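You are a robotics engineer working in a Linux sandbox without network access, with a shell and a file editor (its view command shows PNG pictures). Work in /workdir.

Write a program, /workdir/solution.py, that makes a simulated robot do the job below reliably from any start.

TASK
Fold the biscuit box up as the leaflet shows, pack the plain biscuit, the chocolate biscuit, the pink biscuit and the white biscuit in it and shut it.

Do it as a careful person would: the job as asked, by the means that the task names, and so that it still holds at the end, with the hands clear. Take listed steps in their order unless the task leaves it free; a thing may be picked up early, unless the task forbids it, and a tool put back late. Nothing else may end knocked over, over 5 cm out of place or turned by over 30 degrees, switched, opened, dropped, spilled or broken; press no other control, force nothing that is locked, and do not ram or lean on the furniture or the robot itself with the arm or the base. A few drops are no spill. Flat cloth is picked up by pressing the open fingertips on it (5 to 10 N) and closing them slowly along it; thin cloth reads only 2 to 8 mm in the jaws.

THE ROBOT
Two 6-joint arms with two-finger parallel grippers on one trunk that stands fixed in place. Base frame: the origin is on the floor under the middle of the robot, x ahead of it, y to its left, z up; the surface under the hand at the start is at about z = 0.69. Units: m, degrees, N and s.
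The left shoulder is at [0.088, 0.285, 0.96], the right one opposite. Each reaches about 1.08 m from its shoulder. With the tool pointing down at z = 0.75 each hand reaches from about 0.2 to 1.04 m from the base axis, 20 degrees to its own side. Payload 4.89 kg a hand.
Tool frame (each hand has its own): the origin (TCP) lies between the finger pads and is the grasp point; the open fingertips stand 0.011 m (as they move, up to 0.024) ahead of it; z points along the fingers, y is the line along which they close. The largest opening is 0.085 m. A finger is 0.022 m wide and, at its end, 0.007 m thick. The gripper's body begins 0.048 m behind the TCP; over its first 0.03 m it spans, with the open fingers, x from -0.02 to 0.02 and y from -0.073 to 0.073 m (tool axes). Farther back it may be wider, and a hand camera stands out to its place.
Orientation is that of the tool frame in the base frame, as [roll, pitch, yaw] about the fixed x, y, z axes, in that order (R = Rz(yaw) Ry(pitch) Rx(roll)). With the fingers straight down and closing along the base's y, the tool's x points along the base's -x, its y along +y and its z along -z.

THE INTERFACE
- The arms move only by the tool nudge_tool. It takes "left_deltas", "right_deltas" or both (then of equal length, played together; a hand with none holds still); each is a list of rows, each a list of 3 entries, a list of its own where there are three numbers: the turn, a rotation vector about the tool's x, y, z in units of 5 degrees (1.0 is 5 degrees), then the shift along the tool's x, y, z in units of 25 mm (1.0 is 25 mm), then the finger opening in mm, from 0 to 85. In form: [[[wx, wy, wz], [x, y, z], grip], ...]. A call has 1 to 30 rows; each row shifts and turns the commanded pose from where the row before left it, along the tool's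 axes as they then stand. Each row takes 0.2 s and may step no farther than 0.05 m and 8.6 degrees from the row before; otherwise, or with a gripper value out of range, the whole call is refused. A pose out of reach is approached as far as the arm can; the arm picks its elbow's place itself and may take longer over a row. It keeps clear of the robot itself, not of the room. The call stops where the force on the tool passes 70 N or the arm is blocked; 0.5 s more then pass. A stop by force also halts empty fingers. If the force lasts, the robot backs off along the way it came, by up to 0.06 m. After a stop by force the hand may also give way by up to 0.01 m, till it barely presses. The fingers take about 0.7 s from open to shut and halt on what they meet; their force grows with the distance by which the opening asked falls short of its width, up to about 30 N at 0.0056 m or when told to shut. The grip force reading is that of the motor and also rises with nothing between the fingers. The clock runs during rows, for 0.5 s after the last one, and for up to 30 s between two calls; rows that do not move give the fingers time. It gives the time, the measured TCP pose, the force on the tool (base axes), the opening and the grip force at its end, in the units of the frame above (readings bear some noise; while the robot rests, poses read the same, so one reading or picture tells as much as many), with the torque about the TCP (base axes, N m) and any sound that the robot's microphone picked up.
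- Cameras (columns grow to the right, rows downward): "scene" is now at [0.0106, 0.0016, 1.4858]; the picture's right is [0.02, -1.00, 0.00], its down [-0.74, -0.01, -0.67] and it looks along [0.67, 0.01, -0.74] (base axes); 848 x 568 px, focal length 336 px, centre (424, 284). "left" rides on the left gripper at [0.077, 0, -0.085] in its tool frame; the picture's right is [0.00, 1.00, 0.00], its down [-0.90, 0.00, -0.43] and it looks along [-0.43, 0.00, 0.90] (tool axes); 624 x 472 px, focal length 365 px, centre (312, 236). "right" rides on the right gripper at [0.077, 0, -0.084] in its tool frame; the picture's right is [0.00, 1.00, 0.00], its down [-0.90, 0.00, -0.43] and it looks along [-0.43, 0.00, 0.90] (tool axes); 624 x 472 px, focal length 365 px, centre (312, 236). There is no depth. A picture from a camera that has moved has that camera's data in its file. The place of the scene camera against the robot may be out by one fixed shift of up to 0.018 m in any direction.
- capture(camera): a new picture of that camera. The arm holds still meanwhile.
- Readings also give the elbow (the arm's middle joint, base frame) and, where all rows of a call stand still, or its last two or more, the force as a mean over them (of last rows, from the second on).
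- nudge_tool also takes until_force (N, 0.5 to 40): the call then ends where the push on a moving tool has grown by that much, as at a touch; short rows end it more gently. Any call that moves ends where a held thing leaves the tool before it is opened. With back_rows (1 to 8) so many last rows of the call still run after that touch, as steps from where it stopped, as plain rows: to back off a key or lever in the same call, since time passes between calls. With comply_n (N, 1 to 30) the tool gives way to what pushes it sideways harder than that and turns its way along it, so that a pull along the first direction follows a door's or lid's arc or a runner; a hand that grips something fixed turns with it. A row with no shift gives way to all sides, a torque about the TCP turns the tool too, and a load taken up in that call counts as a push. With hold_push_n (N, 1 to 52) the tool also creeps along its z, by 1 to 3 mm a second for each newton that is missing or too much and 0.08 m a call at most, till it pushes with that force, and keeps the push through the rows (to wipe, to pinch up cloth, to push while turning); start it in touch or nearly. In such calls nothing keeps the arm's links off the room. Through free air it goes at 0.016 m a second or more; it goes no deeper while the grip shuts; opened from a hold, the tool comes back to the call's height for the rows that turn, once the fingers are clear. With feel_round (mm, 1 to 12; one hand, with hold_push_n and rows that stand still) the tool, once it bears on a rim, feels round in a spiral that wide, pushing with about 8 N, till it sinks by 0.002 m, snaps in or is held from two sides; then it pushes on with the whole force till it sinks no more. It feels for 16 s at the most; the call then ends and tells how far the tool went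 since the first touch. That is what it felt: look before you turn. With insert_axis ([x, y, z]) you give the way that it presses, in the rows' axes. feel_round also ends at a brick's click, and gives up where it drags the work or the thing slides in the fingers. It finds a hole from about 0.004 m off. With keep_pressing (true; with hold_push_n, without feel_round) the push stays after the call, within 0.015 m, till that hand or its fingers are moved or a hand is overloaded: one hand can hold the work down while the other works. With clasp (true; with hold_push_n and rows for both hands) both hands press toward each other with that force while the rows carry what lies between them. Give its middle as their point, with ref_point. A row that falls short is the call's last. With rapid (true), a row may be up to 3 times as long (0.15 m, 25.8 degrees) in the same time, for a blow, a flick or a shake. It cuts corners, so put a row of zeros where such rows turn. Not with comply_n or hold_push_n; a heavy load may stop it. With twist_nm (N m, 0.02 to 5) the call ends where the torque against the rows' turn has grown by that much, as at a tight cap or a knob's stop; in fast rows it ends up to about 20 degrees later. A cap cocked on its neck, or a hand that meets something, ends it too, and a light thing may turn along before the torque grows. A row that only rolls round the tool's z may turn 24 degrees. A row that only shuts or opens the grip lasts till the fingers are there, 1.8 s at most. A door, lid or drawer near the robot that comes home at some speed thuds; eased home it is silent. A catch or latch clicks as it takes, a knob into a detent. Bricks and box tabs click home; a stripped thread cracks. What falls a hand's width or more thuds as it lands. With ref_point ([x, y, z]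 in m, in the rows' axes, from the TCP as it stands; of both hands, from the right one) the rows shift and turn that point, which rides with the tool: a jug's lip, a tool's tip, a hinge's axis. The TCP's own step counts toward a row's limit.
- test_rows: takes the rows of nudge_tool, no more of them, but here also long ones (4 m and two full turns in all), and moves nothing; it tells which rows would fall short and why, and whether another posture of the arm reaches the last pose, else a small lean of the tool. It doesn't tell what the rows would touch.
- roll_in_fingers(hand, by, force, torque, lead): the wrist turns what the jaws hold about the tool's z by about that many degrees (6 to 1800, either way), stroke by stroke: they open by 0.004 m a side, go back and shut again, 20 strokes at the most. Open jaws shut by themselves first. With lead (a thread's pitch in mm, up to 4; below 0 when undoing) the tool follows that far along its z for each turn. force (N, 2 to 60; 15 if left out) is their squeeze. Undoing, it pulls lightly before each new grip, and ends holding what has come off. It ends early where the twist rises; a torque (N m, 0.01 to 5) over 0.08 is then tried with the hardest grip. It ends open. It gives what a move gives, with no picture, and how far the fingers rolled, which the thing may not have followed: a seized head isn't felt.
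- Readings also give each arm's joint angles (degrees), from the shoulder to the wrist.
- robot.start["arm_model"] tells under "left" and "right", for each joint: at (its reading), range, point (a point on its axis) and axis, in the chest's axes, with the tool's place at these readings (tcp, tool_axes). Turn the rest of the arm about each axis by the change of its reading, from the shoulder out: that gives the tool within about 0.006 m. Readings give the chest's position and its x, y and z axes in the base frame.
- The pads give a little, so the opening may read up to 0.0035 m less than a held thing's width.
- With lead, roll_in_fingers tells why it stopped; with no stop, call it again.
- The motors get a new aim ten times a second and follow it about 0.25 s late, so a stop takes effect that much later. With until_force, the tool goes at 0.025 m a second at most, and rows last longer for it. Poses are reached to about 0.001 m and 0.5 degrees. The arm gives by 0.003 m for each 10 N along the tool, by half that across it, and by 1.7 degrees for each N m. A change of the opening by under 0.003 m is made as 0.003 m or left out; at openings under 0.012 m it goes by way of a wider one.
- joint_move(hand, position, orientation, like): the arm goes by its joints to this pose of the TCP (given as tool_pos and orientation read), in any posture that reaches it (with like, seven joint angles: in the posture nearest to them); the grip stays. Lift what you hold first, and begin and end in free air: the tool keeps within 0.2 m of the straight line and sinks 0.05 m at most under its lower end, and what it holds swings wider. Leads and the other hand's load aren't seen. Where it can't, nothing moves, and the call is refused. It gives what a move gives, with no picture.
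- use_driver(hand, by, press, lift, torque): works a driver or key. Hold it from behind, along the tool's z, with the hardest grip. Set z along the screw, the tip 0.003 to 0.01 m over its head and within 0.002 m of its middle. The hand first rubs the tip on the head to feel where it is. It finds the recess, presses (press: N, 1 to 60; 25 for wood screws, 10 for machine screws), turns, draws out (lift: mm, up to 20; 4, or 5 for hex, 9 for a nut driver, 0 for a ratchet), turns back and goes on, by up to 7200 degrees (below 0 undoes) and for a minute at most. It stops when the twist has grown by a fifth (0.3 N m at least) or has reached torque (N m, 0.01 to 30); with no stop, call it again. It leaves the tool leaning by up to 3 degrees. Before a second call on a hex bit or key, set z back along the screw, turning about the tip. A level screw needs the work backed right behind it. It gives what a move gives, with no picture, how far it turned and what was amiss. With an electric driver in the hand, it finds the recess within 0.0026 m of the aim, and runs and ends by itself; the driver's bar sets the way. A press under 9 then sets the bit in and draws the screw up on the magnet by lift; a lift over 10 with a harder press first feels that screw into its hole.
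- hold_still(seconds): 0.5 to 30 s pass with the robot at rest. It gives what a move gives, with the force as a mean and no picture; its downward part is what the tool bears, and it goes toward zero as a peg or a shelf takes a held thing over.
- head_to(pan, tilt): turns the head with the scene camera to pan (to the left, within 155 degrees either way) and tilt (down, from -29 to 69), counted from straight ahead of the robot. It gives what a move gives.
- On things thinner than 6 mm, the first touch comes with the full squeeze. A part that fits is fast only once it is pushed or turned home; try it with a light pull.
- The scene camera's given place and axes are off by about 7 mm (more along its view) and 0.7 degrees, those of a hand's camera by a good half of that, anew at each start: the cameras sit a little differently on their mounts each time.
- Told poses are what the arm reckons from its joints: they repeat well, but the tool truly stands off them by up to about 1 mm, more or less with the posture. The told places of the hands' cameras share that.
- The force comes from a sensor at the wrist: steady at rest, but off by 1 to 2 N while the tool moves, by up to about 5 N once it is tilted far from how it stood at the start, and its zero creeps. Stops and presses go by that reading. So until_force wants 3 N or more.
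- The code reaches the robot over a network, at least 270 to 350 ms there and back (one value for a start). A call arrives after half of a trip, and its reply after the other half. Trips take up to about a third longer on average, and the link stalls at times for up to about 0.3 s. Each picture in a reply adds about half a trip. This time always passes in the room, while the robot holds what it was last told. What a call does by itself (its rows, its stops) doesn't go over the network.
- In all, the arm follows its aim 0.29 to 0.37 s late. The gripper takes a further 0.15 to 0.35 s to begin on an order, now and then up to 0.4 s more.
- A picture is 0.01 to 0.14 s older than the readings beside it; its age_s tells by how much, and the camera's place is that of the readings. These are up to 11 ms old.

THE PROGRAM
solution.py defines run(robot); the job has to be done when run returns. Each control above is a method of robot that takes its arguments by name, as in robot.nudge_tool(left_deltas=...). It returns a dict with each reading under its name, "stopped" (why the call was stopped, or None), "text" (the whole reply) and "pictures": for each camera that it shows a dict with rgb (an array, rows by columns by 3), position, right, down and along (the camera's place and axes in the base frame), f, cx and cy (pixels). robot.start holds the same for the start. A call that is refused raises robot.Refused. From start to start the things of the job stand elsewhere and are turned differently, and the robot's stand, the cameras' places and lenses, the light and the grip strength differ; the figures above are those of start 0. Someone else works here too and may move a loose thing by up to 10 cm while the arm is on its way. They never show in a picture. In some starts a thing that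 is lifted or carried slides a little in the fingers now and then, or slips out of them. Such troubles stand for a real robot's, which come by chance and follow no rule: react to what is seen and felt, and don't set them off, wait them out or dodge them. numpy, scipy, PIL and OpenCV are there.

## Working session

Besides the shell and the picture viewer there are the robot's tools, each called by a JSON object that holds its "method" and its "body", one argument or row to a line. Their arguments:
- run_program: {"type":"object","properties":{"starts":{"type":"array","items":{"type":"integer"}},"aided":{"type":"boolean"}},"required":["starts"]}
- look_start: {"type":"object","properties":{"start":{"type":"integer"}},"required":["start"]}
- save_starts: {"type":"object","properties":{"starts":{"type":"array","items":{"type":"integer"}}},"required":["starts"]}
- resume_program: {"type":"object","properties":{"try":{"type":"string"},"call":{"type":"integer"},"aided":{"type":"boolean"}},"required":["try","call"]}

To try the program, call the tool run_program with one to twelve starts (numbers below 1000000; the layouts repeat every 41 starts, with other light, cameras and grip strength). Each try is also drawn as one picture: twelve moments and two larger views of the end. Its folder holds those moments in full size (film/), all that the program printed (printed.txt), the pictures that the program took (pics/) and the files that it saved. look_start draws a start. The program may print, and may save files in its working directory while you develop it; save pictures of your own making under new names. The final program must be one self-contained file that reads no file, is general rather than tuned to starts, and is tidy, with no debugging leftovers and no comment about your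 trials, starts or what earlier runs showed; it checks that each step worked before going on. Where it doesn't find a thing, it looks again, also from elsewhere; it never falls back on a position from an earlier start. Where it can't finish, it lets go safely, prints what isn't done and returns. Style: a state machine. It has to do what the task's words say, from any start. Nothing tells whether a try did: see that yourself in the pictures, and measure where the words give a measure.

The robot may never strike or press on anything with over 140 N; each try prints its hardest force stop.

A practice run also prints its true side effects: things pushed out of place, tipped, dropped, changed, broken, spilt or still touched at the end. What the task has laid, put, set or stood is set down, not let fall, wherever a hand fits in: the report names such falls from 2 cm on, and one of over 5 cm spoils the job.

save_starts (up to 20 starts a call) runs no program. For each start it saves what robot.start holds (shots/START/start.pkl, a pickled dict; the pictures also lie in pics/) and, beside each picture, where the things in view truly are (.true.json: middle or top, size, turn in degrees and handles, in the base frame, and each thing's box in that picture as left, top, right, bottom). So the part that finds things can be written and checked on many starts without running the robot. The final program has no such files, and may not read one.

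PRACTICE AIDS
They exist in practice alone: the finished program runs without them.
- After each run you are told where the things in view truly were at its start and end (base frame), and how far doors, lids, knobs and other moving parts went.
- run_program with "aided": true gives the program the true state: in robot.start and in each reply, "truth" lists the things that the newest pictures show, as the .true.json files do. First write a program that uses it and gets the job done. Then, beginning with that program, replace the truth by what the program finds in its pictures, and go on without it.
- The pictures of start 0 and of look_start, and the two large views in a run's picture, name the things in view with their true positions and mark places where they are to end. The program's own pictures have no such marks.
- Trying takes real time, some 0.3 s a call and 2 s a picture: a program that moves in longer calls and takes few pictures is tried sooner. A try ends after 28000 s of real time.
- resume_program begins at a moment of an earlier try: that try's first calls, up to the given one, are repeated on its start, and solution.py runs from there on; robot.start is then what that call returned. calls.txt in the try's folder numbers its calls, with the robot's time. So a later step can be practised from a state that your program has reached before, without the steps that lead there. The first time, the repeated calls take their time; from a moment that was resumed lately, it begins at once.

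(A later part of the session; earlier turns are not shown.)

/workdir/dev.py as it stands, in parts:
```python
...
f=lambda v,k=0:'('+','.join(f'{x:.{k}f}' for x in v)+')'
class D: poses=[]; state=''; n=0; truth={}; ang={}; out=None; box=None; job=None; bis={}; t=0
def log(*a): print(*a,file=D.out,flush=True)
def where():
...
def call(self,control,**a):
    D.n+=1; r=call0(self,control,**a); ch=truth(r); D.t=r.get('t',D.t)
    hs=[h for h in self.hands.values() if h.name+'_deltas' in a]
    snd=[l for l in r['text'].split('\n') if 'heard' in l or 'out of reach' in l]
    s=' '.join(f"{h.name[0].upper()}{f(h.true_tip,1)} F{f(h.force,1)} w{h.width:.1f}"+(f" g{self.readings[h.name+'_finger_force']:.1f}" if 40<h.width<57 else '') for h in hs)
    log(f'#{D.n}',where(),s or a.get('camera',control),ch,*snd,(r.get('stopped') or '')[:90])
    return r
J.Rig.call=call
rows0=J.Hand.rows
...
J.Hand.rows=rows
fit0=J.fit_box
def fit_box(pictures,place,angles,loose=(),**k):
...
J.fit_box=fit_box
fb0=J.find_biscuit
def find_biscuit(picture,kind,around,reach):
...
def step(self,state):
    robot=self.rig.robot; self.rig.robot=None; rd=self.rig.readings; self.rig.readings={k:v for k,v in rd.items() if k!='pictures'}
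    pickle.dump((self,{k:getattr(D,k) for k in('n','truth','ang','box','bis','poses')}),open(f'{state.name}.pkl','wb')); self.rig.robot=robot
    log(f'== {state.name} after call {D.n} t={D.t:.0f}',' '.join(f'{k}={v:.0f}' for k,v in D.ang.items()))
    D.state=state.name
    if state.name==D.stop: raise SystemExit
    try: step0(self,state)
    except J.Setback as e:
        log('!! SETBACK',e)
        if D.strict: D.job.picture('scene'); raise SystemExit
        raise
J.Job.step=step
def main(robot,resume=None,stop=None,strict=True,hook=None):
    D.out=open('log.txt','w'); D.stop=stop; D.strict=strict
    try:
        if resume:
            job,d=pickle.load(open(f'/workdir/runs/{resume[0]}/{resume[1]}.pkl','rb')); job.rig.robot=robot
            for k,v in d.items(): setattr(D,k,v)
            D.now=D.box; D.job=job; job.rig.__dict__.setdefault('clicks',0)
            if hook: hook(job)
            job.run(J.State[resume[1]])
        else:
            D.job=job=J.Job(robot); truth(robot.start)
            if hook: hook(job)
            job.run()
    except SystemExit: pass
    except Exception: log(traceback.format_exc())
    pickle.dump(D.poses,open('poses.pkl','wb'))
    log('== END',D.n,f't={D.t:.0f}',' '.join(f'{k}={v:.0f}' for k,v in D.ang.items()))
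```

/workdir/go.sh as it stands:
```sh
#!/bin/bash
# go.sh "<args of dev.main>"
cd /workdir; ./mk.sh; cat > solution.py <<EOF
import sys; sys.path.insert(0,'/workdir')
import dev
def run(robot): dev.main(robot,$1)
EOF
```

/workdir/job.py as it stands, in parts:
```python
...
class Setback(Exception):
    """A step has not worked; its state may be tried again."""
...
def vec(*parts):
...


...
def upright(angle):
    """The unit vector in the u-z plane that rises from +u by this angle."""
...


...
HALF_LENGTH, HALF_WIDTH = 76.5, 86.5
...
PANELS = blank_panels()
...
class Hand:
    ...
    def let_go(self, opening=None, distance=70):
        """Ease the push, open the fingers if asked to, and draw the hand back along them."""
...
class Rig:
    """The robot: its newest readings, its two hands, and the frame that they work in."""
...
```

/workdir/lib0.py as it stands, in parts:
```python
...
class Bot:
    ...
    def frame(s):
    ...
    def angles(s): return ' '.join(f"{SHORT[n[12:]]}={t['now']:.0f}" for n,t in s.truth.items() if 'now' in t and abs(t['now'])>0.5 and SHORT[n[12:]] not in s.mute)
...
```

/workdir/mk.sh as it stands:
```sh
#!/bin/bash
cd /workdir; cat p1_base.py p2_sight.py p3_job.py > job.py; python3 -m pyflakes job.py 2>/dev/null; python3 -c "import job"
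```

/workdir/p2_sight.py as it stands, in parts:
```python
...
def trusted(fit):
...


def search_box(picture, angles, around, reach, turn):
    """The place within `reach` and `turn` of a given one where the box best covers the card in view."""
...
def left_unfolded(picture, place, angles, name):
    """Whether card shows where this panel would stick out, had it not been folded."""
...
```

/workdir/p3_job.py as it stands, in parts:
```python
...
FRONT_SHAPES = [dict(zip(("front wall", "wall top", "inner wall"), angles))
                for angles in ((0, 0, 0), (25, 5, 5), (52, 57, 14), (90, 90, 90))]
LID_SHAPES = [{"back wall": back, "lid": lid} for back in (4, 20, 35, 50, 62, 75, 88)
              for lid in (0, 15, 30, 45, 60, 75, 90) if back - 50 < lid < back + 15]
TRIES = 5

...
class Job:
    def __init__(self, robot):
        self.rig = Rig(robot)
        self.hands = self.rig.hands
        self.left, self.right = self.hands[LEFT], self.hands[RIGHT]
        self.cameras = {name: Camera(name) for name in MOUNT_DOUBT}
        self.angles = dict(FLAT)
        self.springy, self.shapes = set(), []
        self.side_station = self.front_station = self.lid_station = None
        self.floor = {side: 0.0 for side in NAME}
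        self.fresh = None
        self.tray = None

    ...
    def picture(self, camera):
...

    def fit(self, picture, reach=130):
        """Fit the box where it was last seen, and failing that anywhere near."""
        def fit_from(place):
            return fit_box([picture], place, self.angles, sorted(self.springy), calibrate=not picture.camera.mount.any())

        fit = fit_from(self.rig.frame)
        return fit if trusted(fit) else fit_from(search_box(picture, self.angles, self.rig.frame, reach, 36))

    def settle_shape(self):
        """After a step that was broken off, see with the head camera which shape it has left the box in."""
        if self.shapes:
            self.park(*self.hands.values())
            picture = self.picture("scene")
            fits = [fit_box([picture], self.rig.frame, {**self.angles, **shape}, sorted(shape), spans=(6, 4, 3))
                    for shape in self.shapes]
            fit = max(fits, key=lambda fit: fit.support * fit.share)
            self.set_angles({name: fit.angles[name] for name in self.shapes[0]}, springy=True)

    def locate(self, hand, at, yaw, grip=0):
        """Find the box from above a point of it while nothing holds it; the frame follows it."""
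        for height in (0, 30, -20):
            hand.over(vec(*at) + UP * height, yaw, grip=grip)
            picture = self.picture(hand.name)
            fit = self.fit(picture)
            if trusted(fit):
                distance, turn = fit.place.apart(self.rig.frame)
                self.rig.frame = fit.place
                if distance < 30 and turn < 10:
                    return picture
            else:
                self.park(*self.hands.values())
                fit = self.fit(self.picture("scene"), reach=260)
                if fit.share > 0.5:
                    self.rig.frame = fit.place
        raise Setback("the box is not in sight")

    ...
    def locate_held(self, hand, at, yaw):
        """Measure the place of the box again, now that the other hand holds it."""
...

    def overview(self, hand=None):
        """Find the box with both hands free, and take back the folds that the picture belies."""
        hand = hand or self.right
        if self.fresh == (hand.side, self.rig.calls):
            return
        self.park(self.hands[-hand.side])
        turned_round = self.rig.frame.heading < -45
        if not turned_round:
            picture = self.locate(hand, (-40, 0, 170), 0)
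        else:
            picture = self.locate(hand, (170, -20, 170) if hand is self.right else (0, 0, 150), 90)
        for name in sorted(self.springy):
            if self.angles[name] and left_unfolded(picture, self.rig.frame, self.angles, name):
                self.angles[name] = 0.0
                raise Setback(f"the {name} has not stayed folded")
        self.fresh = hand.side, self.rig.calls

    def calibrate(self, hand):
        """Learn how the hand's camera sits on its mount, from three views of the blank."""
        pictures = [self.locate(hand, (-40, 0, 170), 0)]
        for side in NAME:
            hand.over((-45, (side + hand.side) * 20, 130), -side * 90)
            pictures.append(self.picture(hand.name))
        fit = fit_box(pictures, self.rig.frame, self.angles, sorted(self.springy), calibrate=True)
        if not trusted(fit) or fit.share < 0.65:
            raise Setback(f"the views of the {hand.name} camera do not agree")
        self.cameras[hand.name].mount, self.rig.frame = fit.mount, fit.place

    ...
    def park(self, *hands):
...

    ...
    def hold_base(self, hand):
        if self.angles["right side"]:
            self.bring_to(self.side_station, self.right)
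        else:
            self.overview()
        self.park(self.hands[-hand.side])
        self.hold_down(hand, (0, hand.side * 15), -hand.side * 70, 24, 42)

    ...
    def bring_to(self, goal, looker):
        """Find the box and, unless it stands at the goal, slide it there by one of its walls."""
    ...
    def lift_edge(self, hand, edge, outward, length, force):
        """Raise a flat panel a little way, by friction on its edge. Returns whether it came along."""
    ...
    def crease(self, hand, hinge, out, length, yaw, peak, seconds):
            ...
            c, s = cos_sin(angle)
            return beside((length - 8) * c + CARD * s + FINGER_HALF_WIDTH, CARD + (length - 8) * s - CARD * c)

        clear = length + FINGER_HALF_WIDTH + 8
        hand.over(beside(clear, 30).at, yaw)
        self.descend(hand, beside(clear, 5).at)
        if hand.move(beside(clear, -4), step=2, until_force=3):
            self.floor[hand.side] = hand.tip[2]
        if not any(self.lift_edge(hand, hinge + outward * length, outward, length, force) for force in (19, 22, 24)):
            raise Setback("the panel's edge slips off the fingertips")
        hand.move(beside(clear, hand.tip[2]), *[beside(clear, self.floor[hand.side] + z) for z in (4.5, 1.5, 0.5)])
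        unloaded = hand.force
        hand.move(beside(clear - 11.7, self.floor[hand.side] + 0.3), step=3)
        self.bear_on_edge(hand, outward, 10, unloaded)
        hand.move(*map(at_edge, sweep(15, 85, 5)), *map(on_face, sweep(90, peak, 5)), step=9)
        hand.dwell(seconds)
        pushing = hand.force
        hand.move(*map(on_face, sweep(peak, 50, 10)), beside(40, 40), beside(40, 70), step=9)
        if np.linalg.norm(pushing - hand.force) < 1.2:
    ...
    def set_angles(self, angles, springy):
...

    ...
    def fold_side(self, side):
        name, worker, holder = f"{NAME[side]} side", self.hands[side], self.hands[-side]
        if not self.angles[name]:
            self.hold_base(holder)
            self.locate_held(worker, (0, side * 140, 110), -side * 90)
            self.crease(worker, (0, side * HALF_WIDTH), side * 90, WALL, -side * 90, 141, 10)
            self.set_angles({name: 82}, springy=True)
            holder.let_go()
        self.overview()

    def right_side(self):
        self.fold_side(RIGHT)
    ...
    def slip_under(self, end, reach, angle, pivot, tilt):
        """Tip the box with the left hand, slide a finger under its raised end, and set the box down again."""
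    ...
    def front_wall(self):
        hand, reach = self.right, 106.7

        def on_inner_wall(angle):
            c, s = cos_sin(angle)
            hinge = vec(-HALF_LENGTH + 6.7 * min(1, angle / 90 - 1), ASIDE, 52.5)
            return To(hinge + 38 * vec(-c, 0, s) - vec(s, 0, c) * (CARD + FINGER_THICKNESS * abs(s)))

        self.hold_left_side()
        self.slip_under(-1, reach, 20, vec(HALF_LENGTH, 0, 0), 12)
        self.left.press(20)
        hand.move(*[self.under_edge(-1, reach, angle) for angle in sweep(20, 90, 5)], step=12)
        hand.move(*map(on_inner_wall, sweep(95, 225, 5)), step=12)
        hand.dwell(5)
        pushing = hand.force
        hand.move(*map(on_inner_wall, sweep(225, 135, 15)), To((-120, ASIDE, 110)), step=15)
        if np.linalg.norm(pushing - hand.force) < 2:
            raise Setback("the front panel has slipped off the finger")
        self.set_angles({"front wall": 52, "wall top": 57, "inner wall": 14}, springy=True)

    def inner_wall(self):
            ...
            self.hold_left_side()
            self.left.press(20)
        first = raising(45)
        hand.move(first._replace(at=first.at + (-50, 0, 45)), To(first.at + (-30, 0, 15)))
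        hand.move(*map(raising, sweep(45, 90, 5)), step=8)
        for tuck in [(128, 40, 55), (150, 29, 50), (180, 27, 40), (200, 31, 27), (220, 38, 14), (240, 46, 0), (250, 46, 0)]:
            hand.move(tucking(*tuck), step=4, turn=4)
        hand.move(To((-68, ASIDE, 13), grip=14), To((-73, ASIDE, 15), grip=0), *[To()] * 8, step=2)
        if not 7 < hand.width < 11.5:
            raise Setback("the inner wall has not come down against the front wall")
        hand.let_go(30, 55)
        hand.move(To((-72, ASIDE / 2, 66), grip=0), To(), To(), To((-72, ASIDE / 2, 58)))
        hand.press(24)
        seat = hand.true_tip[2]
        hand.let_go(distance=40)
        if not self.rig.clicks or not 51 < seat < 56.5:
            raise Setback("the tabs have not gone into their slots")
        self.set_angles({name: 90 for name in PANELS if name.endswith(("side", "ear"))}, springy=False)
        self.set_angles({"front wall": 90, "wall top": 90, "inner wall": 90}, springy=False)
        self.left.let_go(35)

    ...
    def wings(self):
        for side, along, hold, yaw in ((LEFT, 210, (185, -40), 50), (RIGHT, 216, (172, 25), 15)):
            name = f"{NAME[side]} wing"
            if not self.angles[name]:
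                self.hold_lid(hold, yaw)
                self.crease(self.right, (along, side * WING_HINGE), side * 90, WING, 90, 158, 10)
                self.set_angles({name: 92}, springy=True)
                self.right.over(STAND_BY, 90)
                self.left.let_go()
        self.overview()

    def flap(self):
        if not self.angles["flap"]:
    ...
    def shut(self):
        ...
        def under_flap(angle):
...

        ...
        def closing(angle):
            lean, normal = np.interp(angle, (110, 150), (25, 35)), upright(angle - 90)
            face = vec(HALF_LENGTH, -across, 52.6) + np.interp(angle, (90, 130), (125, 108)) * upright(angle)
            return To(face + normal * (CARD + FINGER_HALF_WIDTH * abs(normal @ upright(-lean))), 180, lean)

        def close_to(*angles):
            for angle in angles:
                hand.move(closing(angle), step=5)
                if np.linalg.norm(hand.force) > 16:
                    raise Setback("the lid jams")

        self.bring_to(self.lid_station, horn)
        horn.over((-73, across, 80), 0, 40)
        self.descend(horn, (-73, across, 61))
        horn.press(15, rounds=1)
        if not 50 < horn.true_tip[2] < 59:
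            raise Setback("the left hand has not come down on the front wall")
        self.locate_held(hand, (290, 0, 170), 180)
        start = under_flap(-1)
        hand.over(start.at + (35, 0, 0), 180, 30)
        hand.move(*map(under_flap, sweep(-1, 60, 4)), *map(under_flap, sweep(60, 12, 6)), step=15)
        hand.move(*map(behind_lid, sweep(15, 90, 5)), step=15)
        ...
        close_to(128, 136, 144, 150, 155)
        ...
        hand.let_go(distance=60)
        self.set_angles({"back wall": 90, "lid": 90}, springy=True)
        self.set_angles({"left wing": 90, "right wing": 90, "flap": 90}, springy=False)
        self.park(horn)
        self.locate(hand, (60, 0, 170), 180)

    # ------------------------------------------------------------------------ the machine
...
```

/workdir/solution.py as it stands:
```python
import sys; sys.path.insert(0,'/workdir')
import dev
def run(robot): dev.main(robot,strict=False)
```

View /workdir/w/a.png

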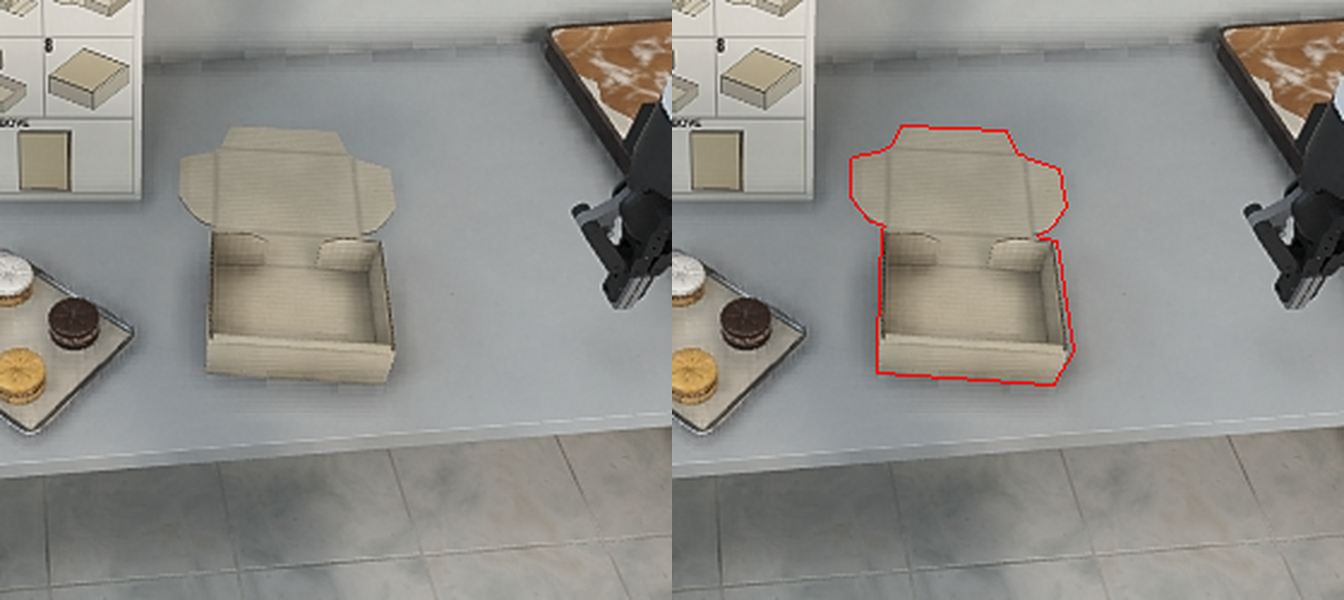

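```bash
cd /workdir; python3 - <<'EOF'
s=open('p3_job.py').read()
old=s[s.index('    def settle_shape(self):'):s.index('    def locate(self, hand, at, yaw, grip=0):')]
s=s.replace(old,'')
old=s[s.index('LID_SHAPES = ['):s.index('TRIES = 5')]
s=s.replace(old,'''LID_SHAPES = [{"back wall": back, "lid": lid, "flap": 57 if back + lid < 160 else 88}
              for back in (4, 20, 35, 50, 62, 75, 88) for lid in (0, 15, 30, 45, 60, 75, 90)
              if back - 50 < lid < back + 15]
SHUT = 174.0                    # back wall and lid together have turned at least this far when the box is shut
''')
old=s[s.index('    def fit(self, picture, reach=130):'):s.index('    def locate(self, hand, at, yaw, grip=0):')]
s=s.replace(old,'''    def fit(self, picture, reach=130):
        """Fit the box where it was last seen, and failing that anywhere near, in each shape that it may have."""
        def fit_from(place):
            fits = [fit_box([picture], place, {**self.angles, **shape}, sorted(self.springy | set(shape)),
                            calibrate=not picture.camera.mount.any()) for shape in self.shapes or [{}]]
            return max(fits, key=lambda fit: fit.support * fit.share)

        fit = fit_from(self.rig.frame)
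        if not trusted(fit):
            fit = fit_from(search_box(picture, self.angles, self.rig.frame, reach, 36))
        if trusted(fit) and self.shapes:
            self.angles.update({name: fit.angles[name] for name in self.shapes[0]})
        return fit

''')
old=s[s.index('    def overview(self, hand=None):'):s.index('    def calibrate(self, hand):')]
s=s.replace(old,'''    def overview(self, hand):
        """Find the box with both hands free, unless that has just been done."""
        if self.fresh != (hand.side, self.rig.calls):
            self.park(self.hands[-hand.side])
            if self.rig.frame.heading > -45:
                self.view = self.locate(hand, (-40, 0, 170), 0)
            else:
                self.view = self.locate(hand, (170, -20, 170) if hand is self.right else (0, 0, 150), 90)
            self.fresh = hand.side, self.rig.calls

    def confirm_folds(self, *names):
        """Look at the box, and take back the folds that the picture belies."""
        self.overview(self.right)
        for name in names:
            if left_unfolded(self.view, self.rig.frame, self.angles, name):
                self.angles[name] = 0.0
                raise Setback(f"the {name} has not stayed folded")

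    def lid_turn(self):
        """How far the back wall and the lid together have turned, as the head camera shows them."""
        self.park(*self.hands.values())
        fit = self.fit(self.picture("scene"))
        if not trusted(fit):
            raise Setback("the head camera does not show how the lid stands")
        self.rig.frame = fit.place
        return fit.angles["back wall"] + fit.angles["lid"]

''')
s=s.replace("        self.fresh = None\n","        self.fresh = self.view = None\n")
s=s.replace('''        else:
            self.overview()
        self.park(self.hands[-hand.side])''','''        else:
            self.overview(self.right)
        self.park(self.hands[-hand.side])''')
s=s.replace('''            holder.let_go()
        self.overview()

    def right_side''','''            holder.let_go()
        self.confirm_folds(name)

    def right_side''')
s=s.replace('''                holder.let_go()
        self.overview()

    def hold_left_side''','''                holder.let_go()
        self.confirm_folds(*(name for name in PANELS if name.endswith("ear")))

    def hold_left_side''')
s=s.replace('''                self.left.let_go()
        self.overview()

    def flap''','''                self.left.let_go()
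        self.confirm_folds("left wing", "right wing")

    def flap''')
s=s.replace('''            self.left.let_go()
        self.overview()

    def take_stock''','''            self.left.let_go()
        self.confirm_folds("flap")

    def take_stock''')
s=s.replace('''        self.slip_under(-1, reach, 20, vec(HALF_LENGTH, 0, 0), 12)
''','''        self.shapes = FRONT_SHAPES
        self.slip_under(-1, reach, 20, vec(HALF_LENGTH, 0, 0), 12)
''')
s=s.replace('''        self.set_angles({"front wall": 52, "wall top": 57, "inner wall": 14}, springy=True)
''','')
s=s.replace('''        self.set_angles({"front wall": 90, "wall top": 90, "inner wall": 90}, springy=False)
''','''        self.set_angles(FRONT_SHAPES[-1], springy=False)
        self.shapes = []
''')
s=s.replace("if not 7 < hand.width < 11.5:","if not 7 < hand.width < 15:")
s=s.replace('''        self.bring_to(self.lid_station, horn)
        horn.over''','''        turn = self.lid_turn() if self.shapes else 0
        if turn > SHUT:
            return
        if turn < 15:
            self.bring_to(self.lid_station, horn)
        horn.over''')
s=s.replace('''        self.locate_held(hand, (290, 0, 170), 180)
        start = under_flap(-1)
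''','''        if turn < 15:
            self.locate_held(hand, (290, 0, 170), 180)
        self.shapes = LID_SHAPES
        start = under_flap(-1)
''')
s=s.replace('''        self.set_angles({"back wall": 90, "lid": 90}, springy=True)
        self.set_angles({"left wing": 90, "right wing": 90, "flap": 90}, springy=False)
        self.park(horn)
        self.locate(hand, (60, 0, 170), 180)
''','''        if self.lid_turn() < SHUT:
            raise Setback("the lid has not stayed shut")
''')
s=s.replace('''            face = vec(HALF_LENGTH, -across, 52.6) + np.interp(angle, (90, 130), (125, 108)) * upright(angle)
''','''            reach = np.interp(angle, (90, 130), (125 if self.angles["lid"] < 20 else 95, 108))
            face = vec(HALF_LENGTH, -across, 52.6) + reach * upright(angle)
''')
s=s.replace("SHUT = 174.0 ","SHUT_TURN = 174.0").replace("turn > SHUT:","turn > SHUT_TURN:").replace("self.lid_turn() < SHUT:","self.lid_turn() < SHUT_TURN:").replace("SHUT_TURN = 174.0                   #","SHUT_TURN = 174.0               #")
s=s.replace('''        if not any(self.lift_edge(hand, hinge + outward * length, outward, length, force) for force in (19, 22, 24)):
            raise Setback("the panel's edge slips off the fingertips")
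''','''        for force in (19, 22, 24):
            if self.lift_edge(hand, hinge + outward * length, outward, length, force):
                break
''')
open('p3_job.py','w').write(s)

s=open('dev.py').read()
s=s.replace("robot=self.rig.robot; self.rig.robot=None;","robot=self.rig.robot; self.rig.robot=None; view=self.view; self.view=None;").replace("open(f'{state.name}.pkl','wb')); self.rig.robot=robot","open(f'{state.name}.pkl','wb')); self.rig.robot=robot; self.view=view")
s=s.replace("job.rig.__dict__.setdefault('clicks',0)","job.__dict__.setdefault('shapes',[]); job.__dict__.setdefault('view',None)")
old=s[s.index("fit0=J.fit_box"):s.index("fb0=J.find_biscuit")]
s=s.replace(old,'''def logfit(name,r,loose,cal):
    e=np.array(r.place)-D.now[[0,1,3]] if D.box is not None else np.array(r.place)
    log('   fit',name,'err',f(e,1),r.support,f'{r.share:.2f} {r.doubt:.1f}',*[f'{n}={r.angles[n]:.0f}' for n in loose],f(r.mount,1) if cal else '')
fit0=J.fit_box
def fit_box(pictures,place,angles,loose=(),**k):
    r=fit0(pictures,place,angles,loose,**k)
    if not D.job.shapes: logfit(pictures[0].camera.name,r,loose,k.get('calibrate'))
    return r
J.fit_box=fit_box
jf0=J.Job.fit
def jfit(self,picture,reach=130):
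    r=jf0(self,picture,reach)
    if self.shapes: logfit(picture.camera.name,r,self.shapes[0],False)
    return r
J.Job.fit=jfit
''')
# induced faults
s=s.replace("    log(f'#{D.n}',where(),s or","    log(f'#{D.n}',where(),s or").replace('''    return r
J.Rig.call=call''','''    if D.n in D.faults: log('   FAULT'); D.faults.pop(D.n)(D.job)
    return r
J.Rig.call=call''')
s=s.replace("class D: poses=[];","class D: faults={}; poses=[];")
s=s.replace("def main(robot,resume=None,stop=None,strict=True,hook=None):\n","def fail(job): raise J.Setback('induced')\ndef main(robot,resume=None,stop=None,strict=True,hook=None,faults={}):\n    D.faults=dict(faults)\n")
open('dev.py','w').write(s)
EOF
grep -n "overview()" p3_job.py; sed -n '/== SHUT/,$p' runs/053_start61/log.txt | cut -c1-140
```

```text
== SHUT after call 400 t=1033 RS=89 RB=89 RF=90 LS=90 LF=89 LB=90 BW=2 IW=90 WT=89 FW=89 LID=-0 FL=55 LW=92 RW=92
#401 park:828 R(300.3,-172.3,229.4) F(-0.6,-0.1,-0.5) w0.0  
#402 locate:757 L(0.0,-0.6,163.2) F(0.1,0.6,-0.2) w0.0  
#403 locate:758 left  
   fit left err (1.9,1.5,0.9) 144 0.78 0.2 back wall=3 flap=57 left wing=92 lid=-0 right wing=91 
#404 shut:1285 L(-73.1,19.3,79.6) F(1.2,2.0,1.4) w0.0  
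#405 shut:1286 L(-73.2,19.8,60.9) F(1.0,1.9,1.9) w0.0  
#406 shut:1287 L(-73.7,20.7,54.2) F(-1.7,1.8,13.7) w0.0  
#407 locate_held:785 R(289.9,-0.5,169.3) F(-0.1,0.0,0.2) w0.0  
#408 locate_held:786 right  
   fit right err (0.1,-1.4,0.5) 141 0.96 0.9 back wall=4 flap=55 left wing=94 lid=0 right wing=94 
#409 shut:1292 R(331.4,-21.3,10.0) F(-0.8,0.0,0.5) w0.0  
#410 shut:1292 R(330.0,-19.7,10.4) F(-1.0,-0.4,0.6) w0.0  
#411 shut:1293 R(258.9,-20.6,117.5) F(-1.0,0.3,1.1) w0.0 FL=63 LID=2 
#412 shut:1293 R(287.1,-20.3,57.6) F(-1.5,-0.4,0.9) w0.0 FL=55 LID=-0 
#413 shut:1294 R(110.7,-19.8,173.0) F(-0.6,0.1,-0.1) w0.0 LID=8 
#414 shut:1294 R(88.1,-20.0,174.9) F(-0.2,-0.1,0.4) w0.0  
#415 shut:1295 R(26.4,-20.1,154.2) F(-0.1,0.6,1.6) w0.0 LID=29 
#416 shut:1296 R(13.6,-20.0,142.2) F(0.1,0.1,2.3) w0.0 LID=37 
#417 shut:1296 R(1.1,-19.9,131.0) F(-0.7,0.4,1.9) w0.0 LID=45 
#418 shut:1296 R(-10.1,-20.0,118.5) F(0.1,-0.1,1.4) w0.0 LID=53 
#419 shut:1296 R(-16.2,-20.0,109.2) F(0.0,0.2,1.6) w0.0 LID=59 
#420 shut:1296 R(-20.2,-20.0,102.4) F(-1.4,0.0,2.2) w0.0 LID=64 
#421 shut:1298 L(-78.2,21.5,53.4) F(-9.5,-1.6,15.5) w0.0 FL=100 
#422 shut:1299 L(-78.1,21.5,53.4) F(-8.7,-1.7,15.4) w0.0  
#423 shut:1300 R(-23.3,-20.4,93.3) F(0.6,0.1,2.5) w0.0 LID=70 
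#424 shut:1300 R(-26.9,-20.0,85.6) F(0.4,0.3,2.8) w0.0 LID=74 
#425 shut:1301 L(-86.2,19.9,63.6) F(0.1,0.1,0.1) w0.0 FL=97 
#426 shut:1302 L(-145.9,20.3,113.5) F(0.6,0.5,0.0) w0.0 LID=77 BW=88 
#427 shut:1303 R(-28.3,-19.8,76.7) F(-0.2,0.3,2.7) w0.0 LID=83 FL=94 
#428 shut:1303 R(-31.1,-19.7,68.7) F(-1.1,0.0,1.7) w0.0 LID=88 FL=90 
#429 shut:1303 R(-32.2,-19.7,61.5) F(-1.1,-0.1,2.4) w0.0 LID=92 FL=88 
#430 shut:1304 R(3.0,-19.6,110.2) F(-1.0,0.1,0.4) w0.0  
#431 park:828 L(-561.5,-161.3,229.3) F(0.4,0.6,0.0) w0.0  
#432 locate:757 R(60.4,-1.1,171.1) F(-0.8,0.0,-0.5) w0.0  
#433 locate:757 R(60.6,0.7,168.9) F(-1.2,-0.2,-0.2) w0.0  
#434 locate:758 right  
   fit right err (0.0,-0.6,0.3) 193 0.97 0.4 back wall=87 lid=90 
#435 park:828 R(301.2,-166.1,228.3) F(-0.6,0.4,0.0) w0.0  
#436 park:828 R(301.0,-168.2,230.5) F(-0.5,0.4,-0.4) w0.0  
== END 436 t=1118 RS=89 RB=89 RF=90 LS=90 LF=89 LB=90 BW=88 IW=90 WT=89 FW=89 LID=92 FL=88 LW=92 RW=92
```

```bash
cd /workdir; python3 - <<'EOF'
s=open('dev.py').read()
s=s.replace("    if D.n in D.faults: log('   FAULT'); D.faults.pop(D.n)(D.job)\n","    if D.faults and eval(D.faults[0][0],dict(A=D.ang,n=D.n,w=where(),job=D.job,T=D.truth)): log('   FAULT'); exec(D.faults.pop(0)[1],dict(job=D.job,J=J,fail=fail,np=np))\n")
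s=s.replace("def fail(job): raise","def fail(): raise").replace("faults={}):\n    D.faults=dict(faults)","faults=()):\n    D.faults=list(faults)")
open('dev.py','w').write(s)
EOF
./go.sh "resume=('053_start61','SHUT'),strict=False,faults=[('A[\"FL\"]>=60','fail()'),('A[\"LID\"]>=29','fail()'),('A[\"LID\"]>=68','fail()')]"
```

```text
(no output)
```

{"method": "resume_program", "body": {
  "try": "053_start61",
  "call": 400,
  "aided": true
}}

```text
start 61: the program ran to its end; ended at 1295 s after 92 calls; force stops 0; side effects: none; picture: runs/054_start61/film.png
truly, at the start (base frame, m): biscuit box middle [0.567, -0.124, 0.691], turned -108.0 degrees; plain biscuit middle [0.595, 0.076, 0.708], turned -90.0 degrees; biscuit box inside top [0.569, -0.124, 0.693], turned -108.0 degrees; chocolate biscuit middle [0.68, 0.078, 0.708], turned -40.0 degrees; pink biscuit middle [0.596, 0.169, 0.708], turned 10.0 degrees; white biscuit middle [0.681, 0.171, 0.708], turned 60.0 degrees; biscuit box back wall middle [0.664, -0.155, 0.691], turned to -0.0 degrees (shut 90.0, open 0.0); biscuit box right side middle [0.532, -0.23, 0.691], turned to 0.0 degrees (shut 90.0, open 0.0); biscuit box right back ear middle [0.629, -0.262, 0.691], turned to 0.0 degrees (shut 90.0, open 0.0); biscuit box front wall middle [0.47, -0.092, 0.691], turned to -0.0 degrees (shut 90.0, open 0.0); biscuit box left side middle [0.602, -0.017, 0.691], turned to -0.0 degrees (shut 90.0, open 0.0); biscuit box right front ear middle [0.435, -0.198, 0.691], turned to -0.0 degrees (shut 90.0, open 0.0); biscuit box lid middle [0.756, -0.185, 0.691], turned to 0.0 degrees (shut 90.0, open 0.0); biscuit box left back ear middle [0.698, -0.049, 0.691], turned to 0.0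 degrees (shut 90.0, open 0.0); box leaflet middle [0.868, 0.259, 0.823], turned -87.0 degrees; biscuit box right lid wing middle [0.728, -0.283, 0.691], turned to 0.0 degrees (shut 90.0, open 0.0)
truly, at the end (base frame, m): biscuit box middle [0.624, -0.137, 0.691], turned 180.0 degrees; plain biscuit middle [0.663, -0.168, 0.707], turned -96.0 degrees; biscuit box inside top [0.624, -0.139, 0.693], turned 180.0 degrees; chocolate biscuit middle [0.588, -0.109, 0.707], turned -46.0 degrees; pink biscuit middle [0.59, -0.169, 0.707], turned 4.0 degrees; white biscuit middle [0.661, -0.107, 0.707], turned 54.0 degrees; biscuit box right back ear middle [0.566, -0.21, 0.717], turned to 89.4 degrees (shut 90.0, open 0.0); biscuit box back wall middle [0.624, -0.215, 0.717], turned to 87.4 degrees (shut 90.0, open 0.0); biscuit box right lid wing middle [0.543, -0.141, 0.724], turned to 90.9 degrees (shut 90.0, open 0.0); biscuit box right side middle [0.537, -0.137, 0.717], turned to 89.2 degrees (shut 90.0, open 0.0); biscuit box lid middle [0.624, -0.144, 0.744], turned to 91.5 degrees (shut 90.0, open 0.0); biscuit box left back ear middle [0.682, -0.211, 0.717], turned to 89.4 degrees (shut 90.0, open 0.0); biscuit tray middle [0.638, 0.124, 0.694], turned 0.0 degrees; biscuit box left lid wing middle [0.706, -0.141, 0.724], turned to 91.0 degrees (shut 90.0, open 0.0); biscuit box right front ear middle [0.567, -0.064, 0.717], turned to 89.6 degrees (shut 90.0, open 0.0); cooling rack middle [0.72, 0.7, 0.699], turned -92.0 degrees
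truly, parts that move: biscuit box back wall turns from 90 (shut) to 0 (open) degrees: -0 at the start, -0 to 90.5 on the way, 87.4 at the end; biscuit box right side turns from 90 (shut) to 0 (open) degrees: 0 at the start, 0 to 136.3 on the way, 89.2 at the end; biscuit box right back ear turns from 90 (shut) to 0 (open) degrees: 0 at the start, -3.7 to 148.7 on the way, 89.4 at the end; biscuit box front wall turns from 90 (shut) to 0 (open) degrees: -0 at the start, -0 to 90.6 on the way, 89.4 at the end; biscuit box left side turns from 90 (shut) to 0 (open) degrees: -0 at the start, -0 to 136.6 on the way, 89.6 at the end; biscuit box right front ear turns from 90 (shut) to 0 (open) degrees: -0 at the start, -3.7 to 147.4 on the way, 89.6 at the end; biscuit box lid turns from 90 (shut) to 0 (open) degrees: 0 at the start, -2.9 to 91.5 on the way, 91.5 at the end; biscuit box left back ear turns from 90 (shut) to 0 (open) degrees: 0 at the start, -4.2 to 150.8 on the way, 89.4 at the end
Setback while shutting the lid: induced
Setback while shutting the lid: induced
Setback while shutting the lid: induced
The biscuits are packed and the box is shut.
```

```bash
cd /workdir; grep -E "^==|^!!|fit|withdraw|(LID|BW|FL)=|box\(" runs/054_start61/log.txt | sed 's/ w0.0//;s/RS=.*LB=[0-9]* //' | cut -c1-130
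```

```text
== SHUT after call 400 t=0 BW=2 IW=90 WT=89 FW=89 LID=-0 FL=55 LW=92 RW=92
   fit left err (2.1,1.4,1.0) 142 0.75 0.2 back wall=3 flap=57 left wing=92 lid=-0 right wing=93 
   fit right err (0.9,-1.4,0.5) 133 0.96 0.9 back wall=4 flap=55 left wing=93 lid=0 right wing=94 
#410 shut:1325 R(259.5,-19.8,116.8) F(0.0,0.3,1.4) FL=62 LID=2 
!! SETBACK induced
#411 withdraw:860 R(271.2,-19.9,137.1) F(-1.5,0.3,0.1) FL=55 LID=-0 
#413 withdraw:860 L(-75.6,19.9,54.5) F(1.0,2.0,1.9) box(625,-130,1,-89,0) pla(32,37,17,0) cho(-27,-38,17,0) pin(33,-35,17,0) whi(-
#414 withdraw:860 L(-131.1,19.2,120.0) F(1.3,2.4,1.2)  
#415 park:851 L(-560.8,-160.6,231.7) F(0.7,0.3,0.2) BW=10 
== SHUT after call 416 t=1078 BW=10 IW=90 WT=89 FW=89 LID=-0 FL=55 LW=92 RW=92
   fit scene err (-0.4,-0.4,-0.4) 479 0.99 0.7 back wall=11 lid=-3 flap=56 
   fit left err (0.4,1.4,0.3) 173 0.84 0.2 back wall=8 lid=0 flap=57 
   fit right err (0.2,-0.4,0.7) 134 0.99 1.0 back wall=9 lid=1 flap=54 
#427 shut:1325 R(259.5,-20.4,117.7) F(-0.4,0.4,1.0) FL=62 LID=2 
#428 shut:1325 R(287.6,-20.8,58.5) F(-1.1,0.5,1.1) FL=55 LID=-0 
#429 shut:1326 R(111.2,-20.1,173.3) F(-0.4,0.2,0.4) LID=8 
#431 shut:1327 R(27.4,-20.4,154.7) F(-0.5,0.5,1.8) LID=29 
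!! SETBACK induced
#432 park:851 R(297.3,-168.7,229.6) F(-0.6,0.3,0.0) BW=36 
#433 withdraw:860 L(-75.5,20.2,53.7) F(1.2,1.7,1.4) box(624,-133,1,-89,0) pla(33,37,17,0) cho(-26,-37,17,0) pin(35,-35,17,0) whi(-
#434 withdraw:860 L(-131.5,19.9,121.2) F(1.6,1.8,1.2)  
#435 park:851 L(-563.2,-157.5,229.1) F(0.5,0.3,0.1) LID=10 
== SHUT after call 436 t=1146 BW=36 IW=90 WT=89 FW=89 LID=10 FL=55 LW=92 RW=92
   fit scene err (0.2,0.4,-0.2) 473 0.99 0.7 back wall=37 lid=7 flap=58 
#446 shut:1326 R(111.3,-20.1,172.8) F(-0.6,-0.5,0.0) LID=15 
#448 shut:1327 R(26.6,-20.5,154.2) F(0.9,-0.3,1.5) LID=29 
#449 shut:1328 R(14.2,-20.5,142.5) F(-0.2,1.2,1.6) LID=37 
#450 shut:1328 R(1.3,-20.1,130.7) F(-0.2,-0.2,1.4) LID=45 BW=90 
#451 shut:1328 R(-9.6,-20.6,118.1) F(-0.1,-0.3,0.9) LID=53 
#452 shut:1328 R(-15.7,-20.3,109.4) F(-1.4,0.1,2.7) LID=59 
#453 shut:1328 R(-19.5,-20.2,102.1) F(-1.1,-0.3,2.4) LID=64 
#454 shut:1330 L(-75.6,20.9,53.3) F(-8.9,-1.1,13.6) FL=102 
#456 shut:1332 R(-23.8,-20.1,93.2) F(0.6,0.6,3.1) LID=70 
!! SETBACK induced
#457 withdraw:860 R(2.2,-19.5,131.3) F(-1.2,0.5,0.9) FL=99 LID=73 
#460 withdraw:860 L(-73.9,19.5,53.9) F(-1.3,1.2,0.8) box(624,-136,1,-90,0) pla(35,38,17,0) cho(-25,-36,17,0) pin(36,-35,17,0) whi(
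#461 withdraw:860 L(-72.9,20.0,140.6) F(0.4,0.8,0.2) FL=60 LID=39 
#462 park:851 L(-564.6,-155.0,230.6) F(0.7,0.9,0.1) BW=46 
== SHUT after call 462 t=1217 BW=46 IW=90 WT=89 FW=89 LID=39 FL=60 LW=92 RW=92
   fit scene err (0.7,0.3,0.5) 516 0.99 0.7 back wall=43 lid=42 flap=58 
#472 shut:1326 R(87.5,-19.5,173.7) F(-0.3,0.4,0.9) LID=44 
#473 shut:1327 R(30.7,-19.7,147.1) F(-0.9,-0.1,1.3) LID=52 
#474 shut:1328 R(14.7,-19.2,140.5) F(-0.8,0.3,1.3) LID=55 
#475 shut:1328 R(1.6,-20.0,130.3) F(-0.5,0.5,1.4) LID=59 
#476 shut:1328 R(-9.9,-19.7,116.9) F(-1.2,0.0,0.8) LID=63 
#477 shut:1328 R(-15.5,-19.7,107.9) F(-1.1,0.3,2.5) LID=67 
#478 shut:1328 R(-19.7,-19.9,101.1) F(-1.3,-0.1,1.8) LID=70 
#479 shut:1330 L(-74.7,21.3,53.2) F(-6.4,-1.2,15.3) FL=96 
#481 shut:1332 R(-24.0,-19.9,93.8) F(0.7,0.5,2.1) FL=100 LID=73 
#482 shut:1332 R(-26.9,-19.8,85.5) F(0.3,0.3,2.8) LID=78 
#483 shut:1333 L(-82.9,20.1,63.7) F(0.6,0.3,0.0) FL=93 BW=86 
#485 shut:1335 R(-28.7,-19.8,78.0) F(-0.0,-0.1,2.4) LID=83 
#486 shut:1335 R(-30.9,-19.7,69.4) F(-0.0,-0.2,2.3) LID=88 FL=91 
#487 shut:1335 R(-31.6,-19.4,62.4) F(-1.7,-0.1,2.1) LID=91 FL=88 
   fit scene err (0.2,1.1,0.3) 531 0.99 0.7 back wall=87 lid=92 flap=88 
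== END 492 t=1294 BW=86 IW=90 WT=89 FW=89 LID=91 FL=88 LW=92 RW=92
```

View /workdir/runs/054_start61/film.png

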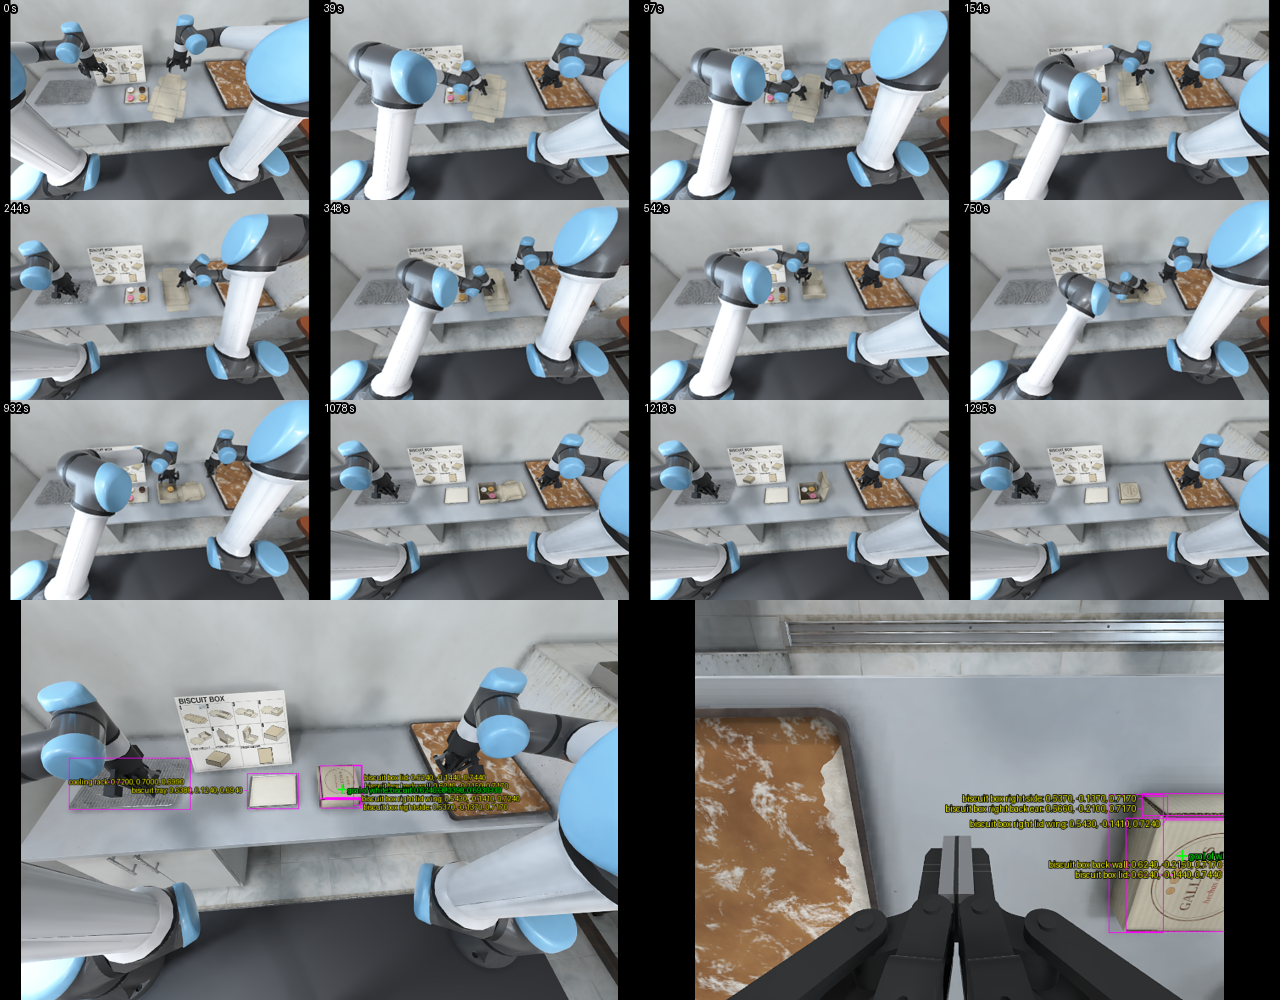

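```bash
cd /workdir; ./go.sh "strict=False"
```

```text
(no output)
```

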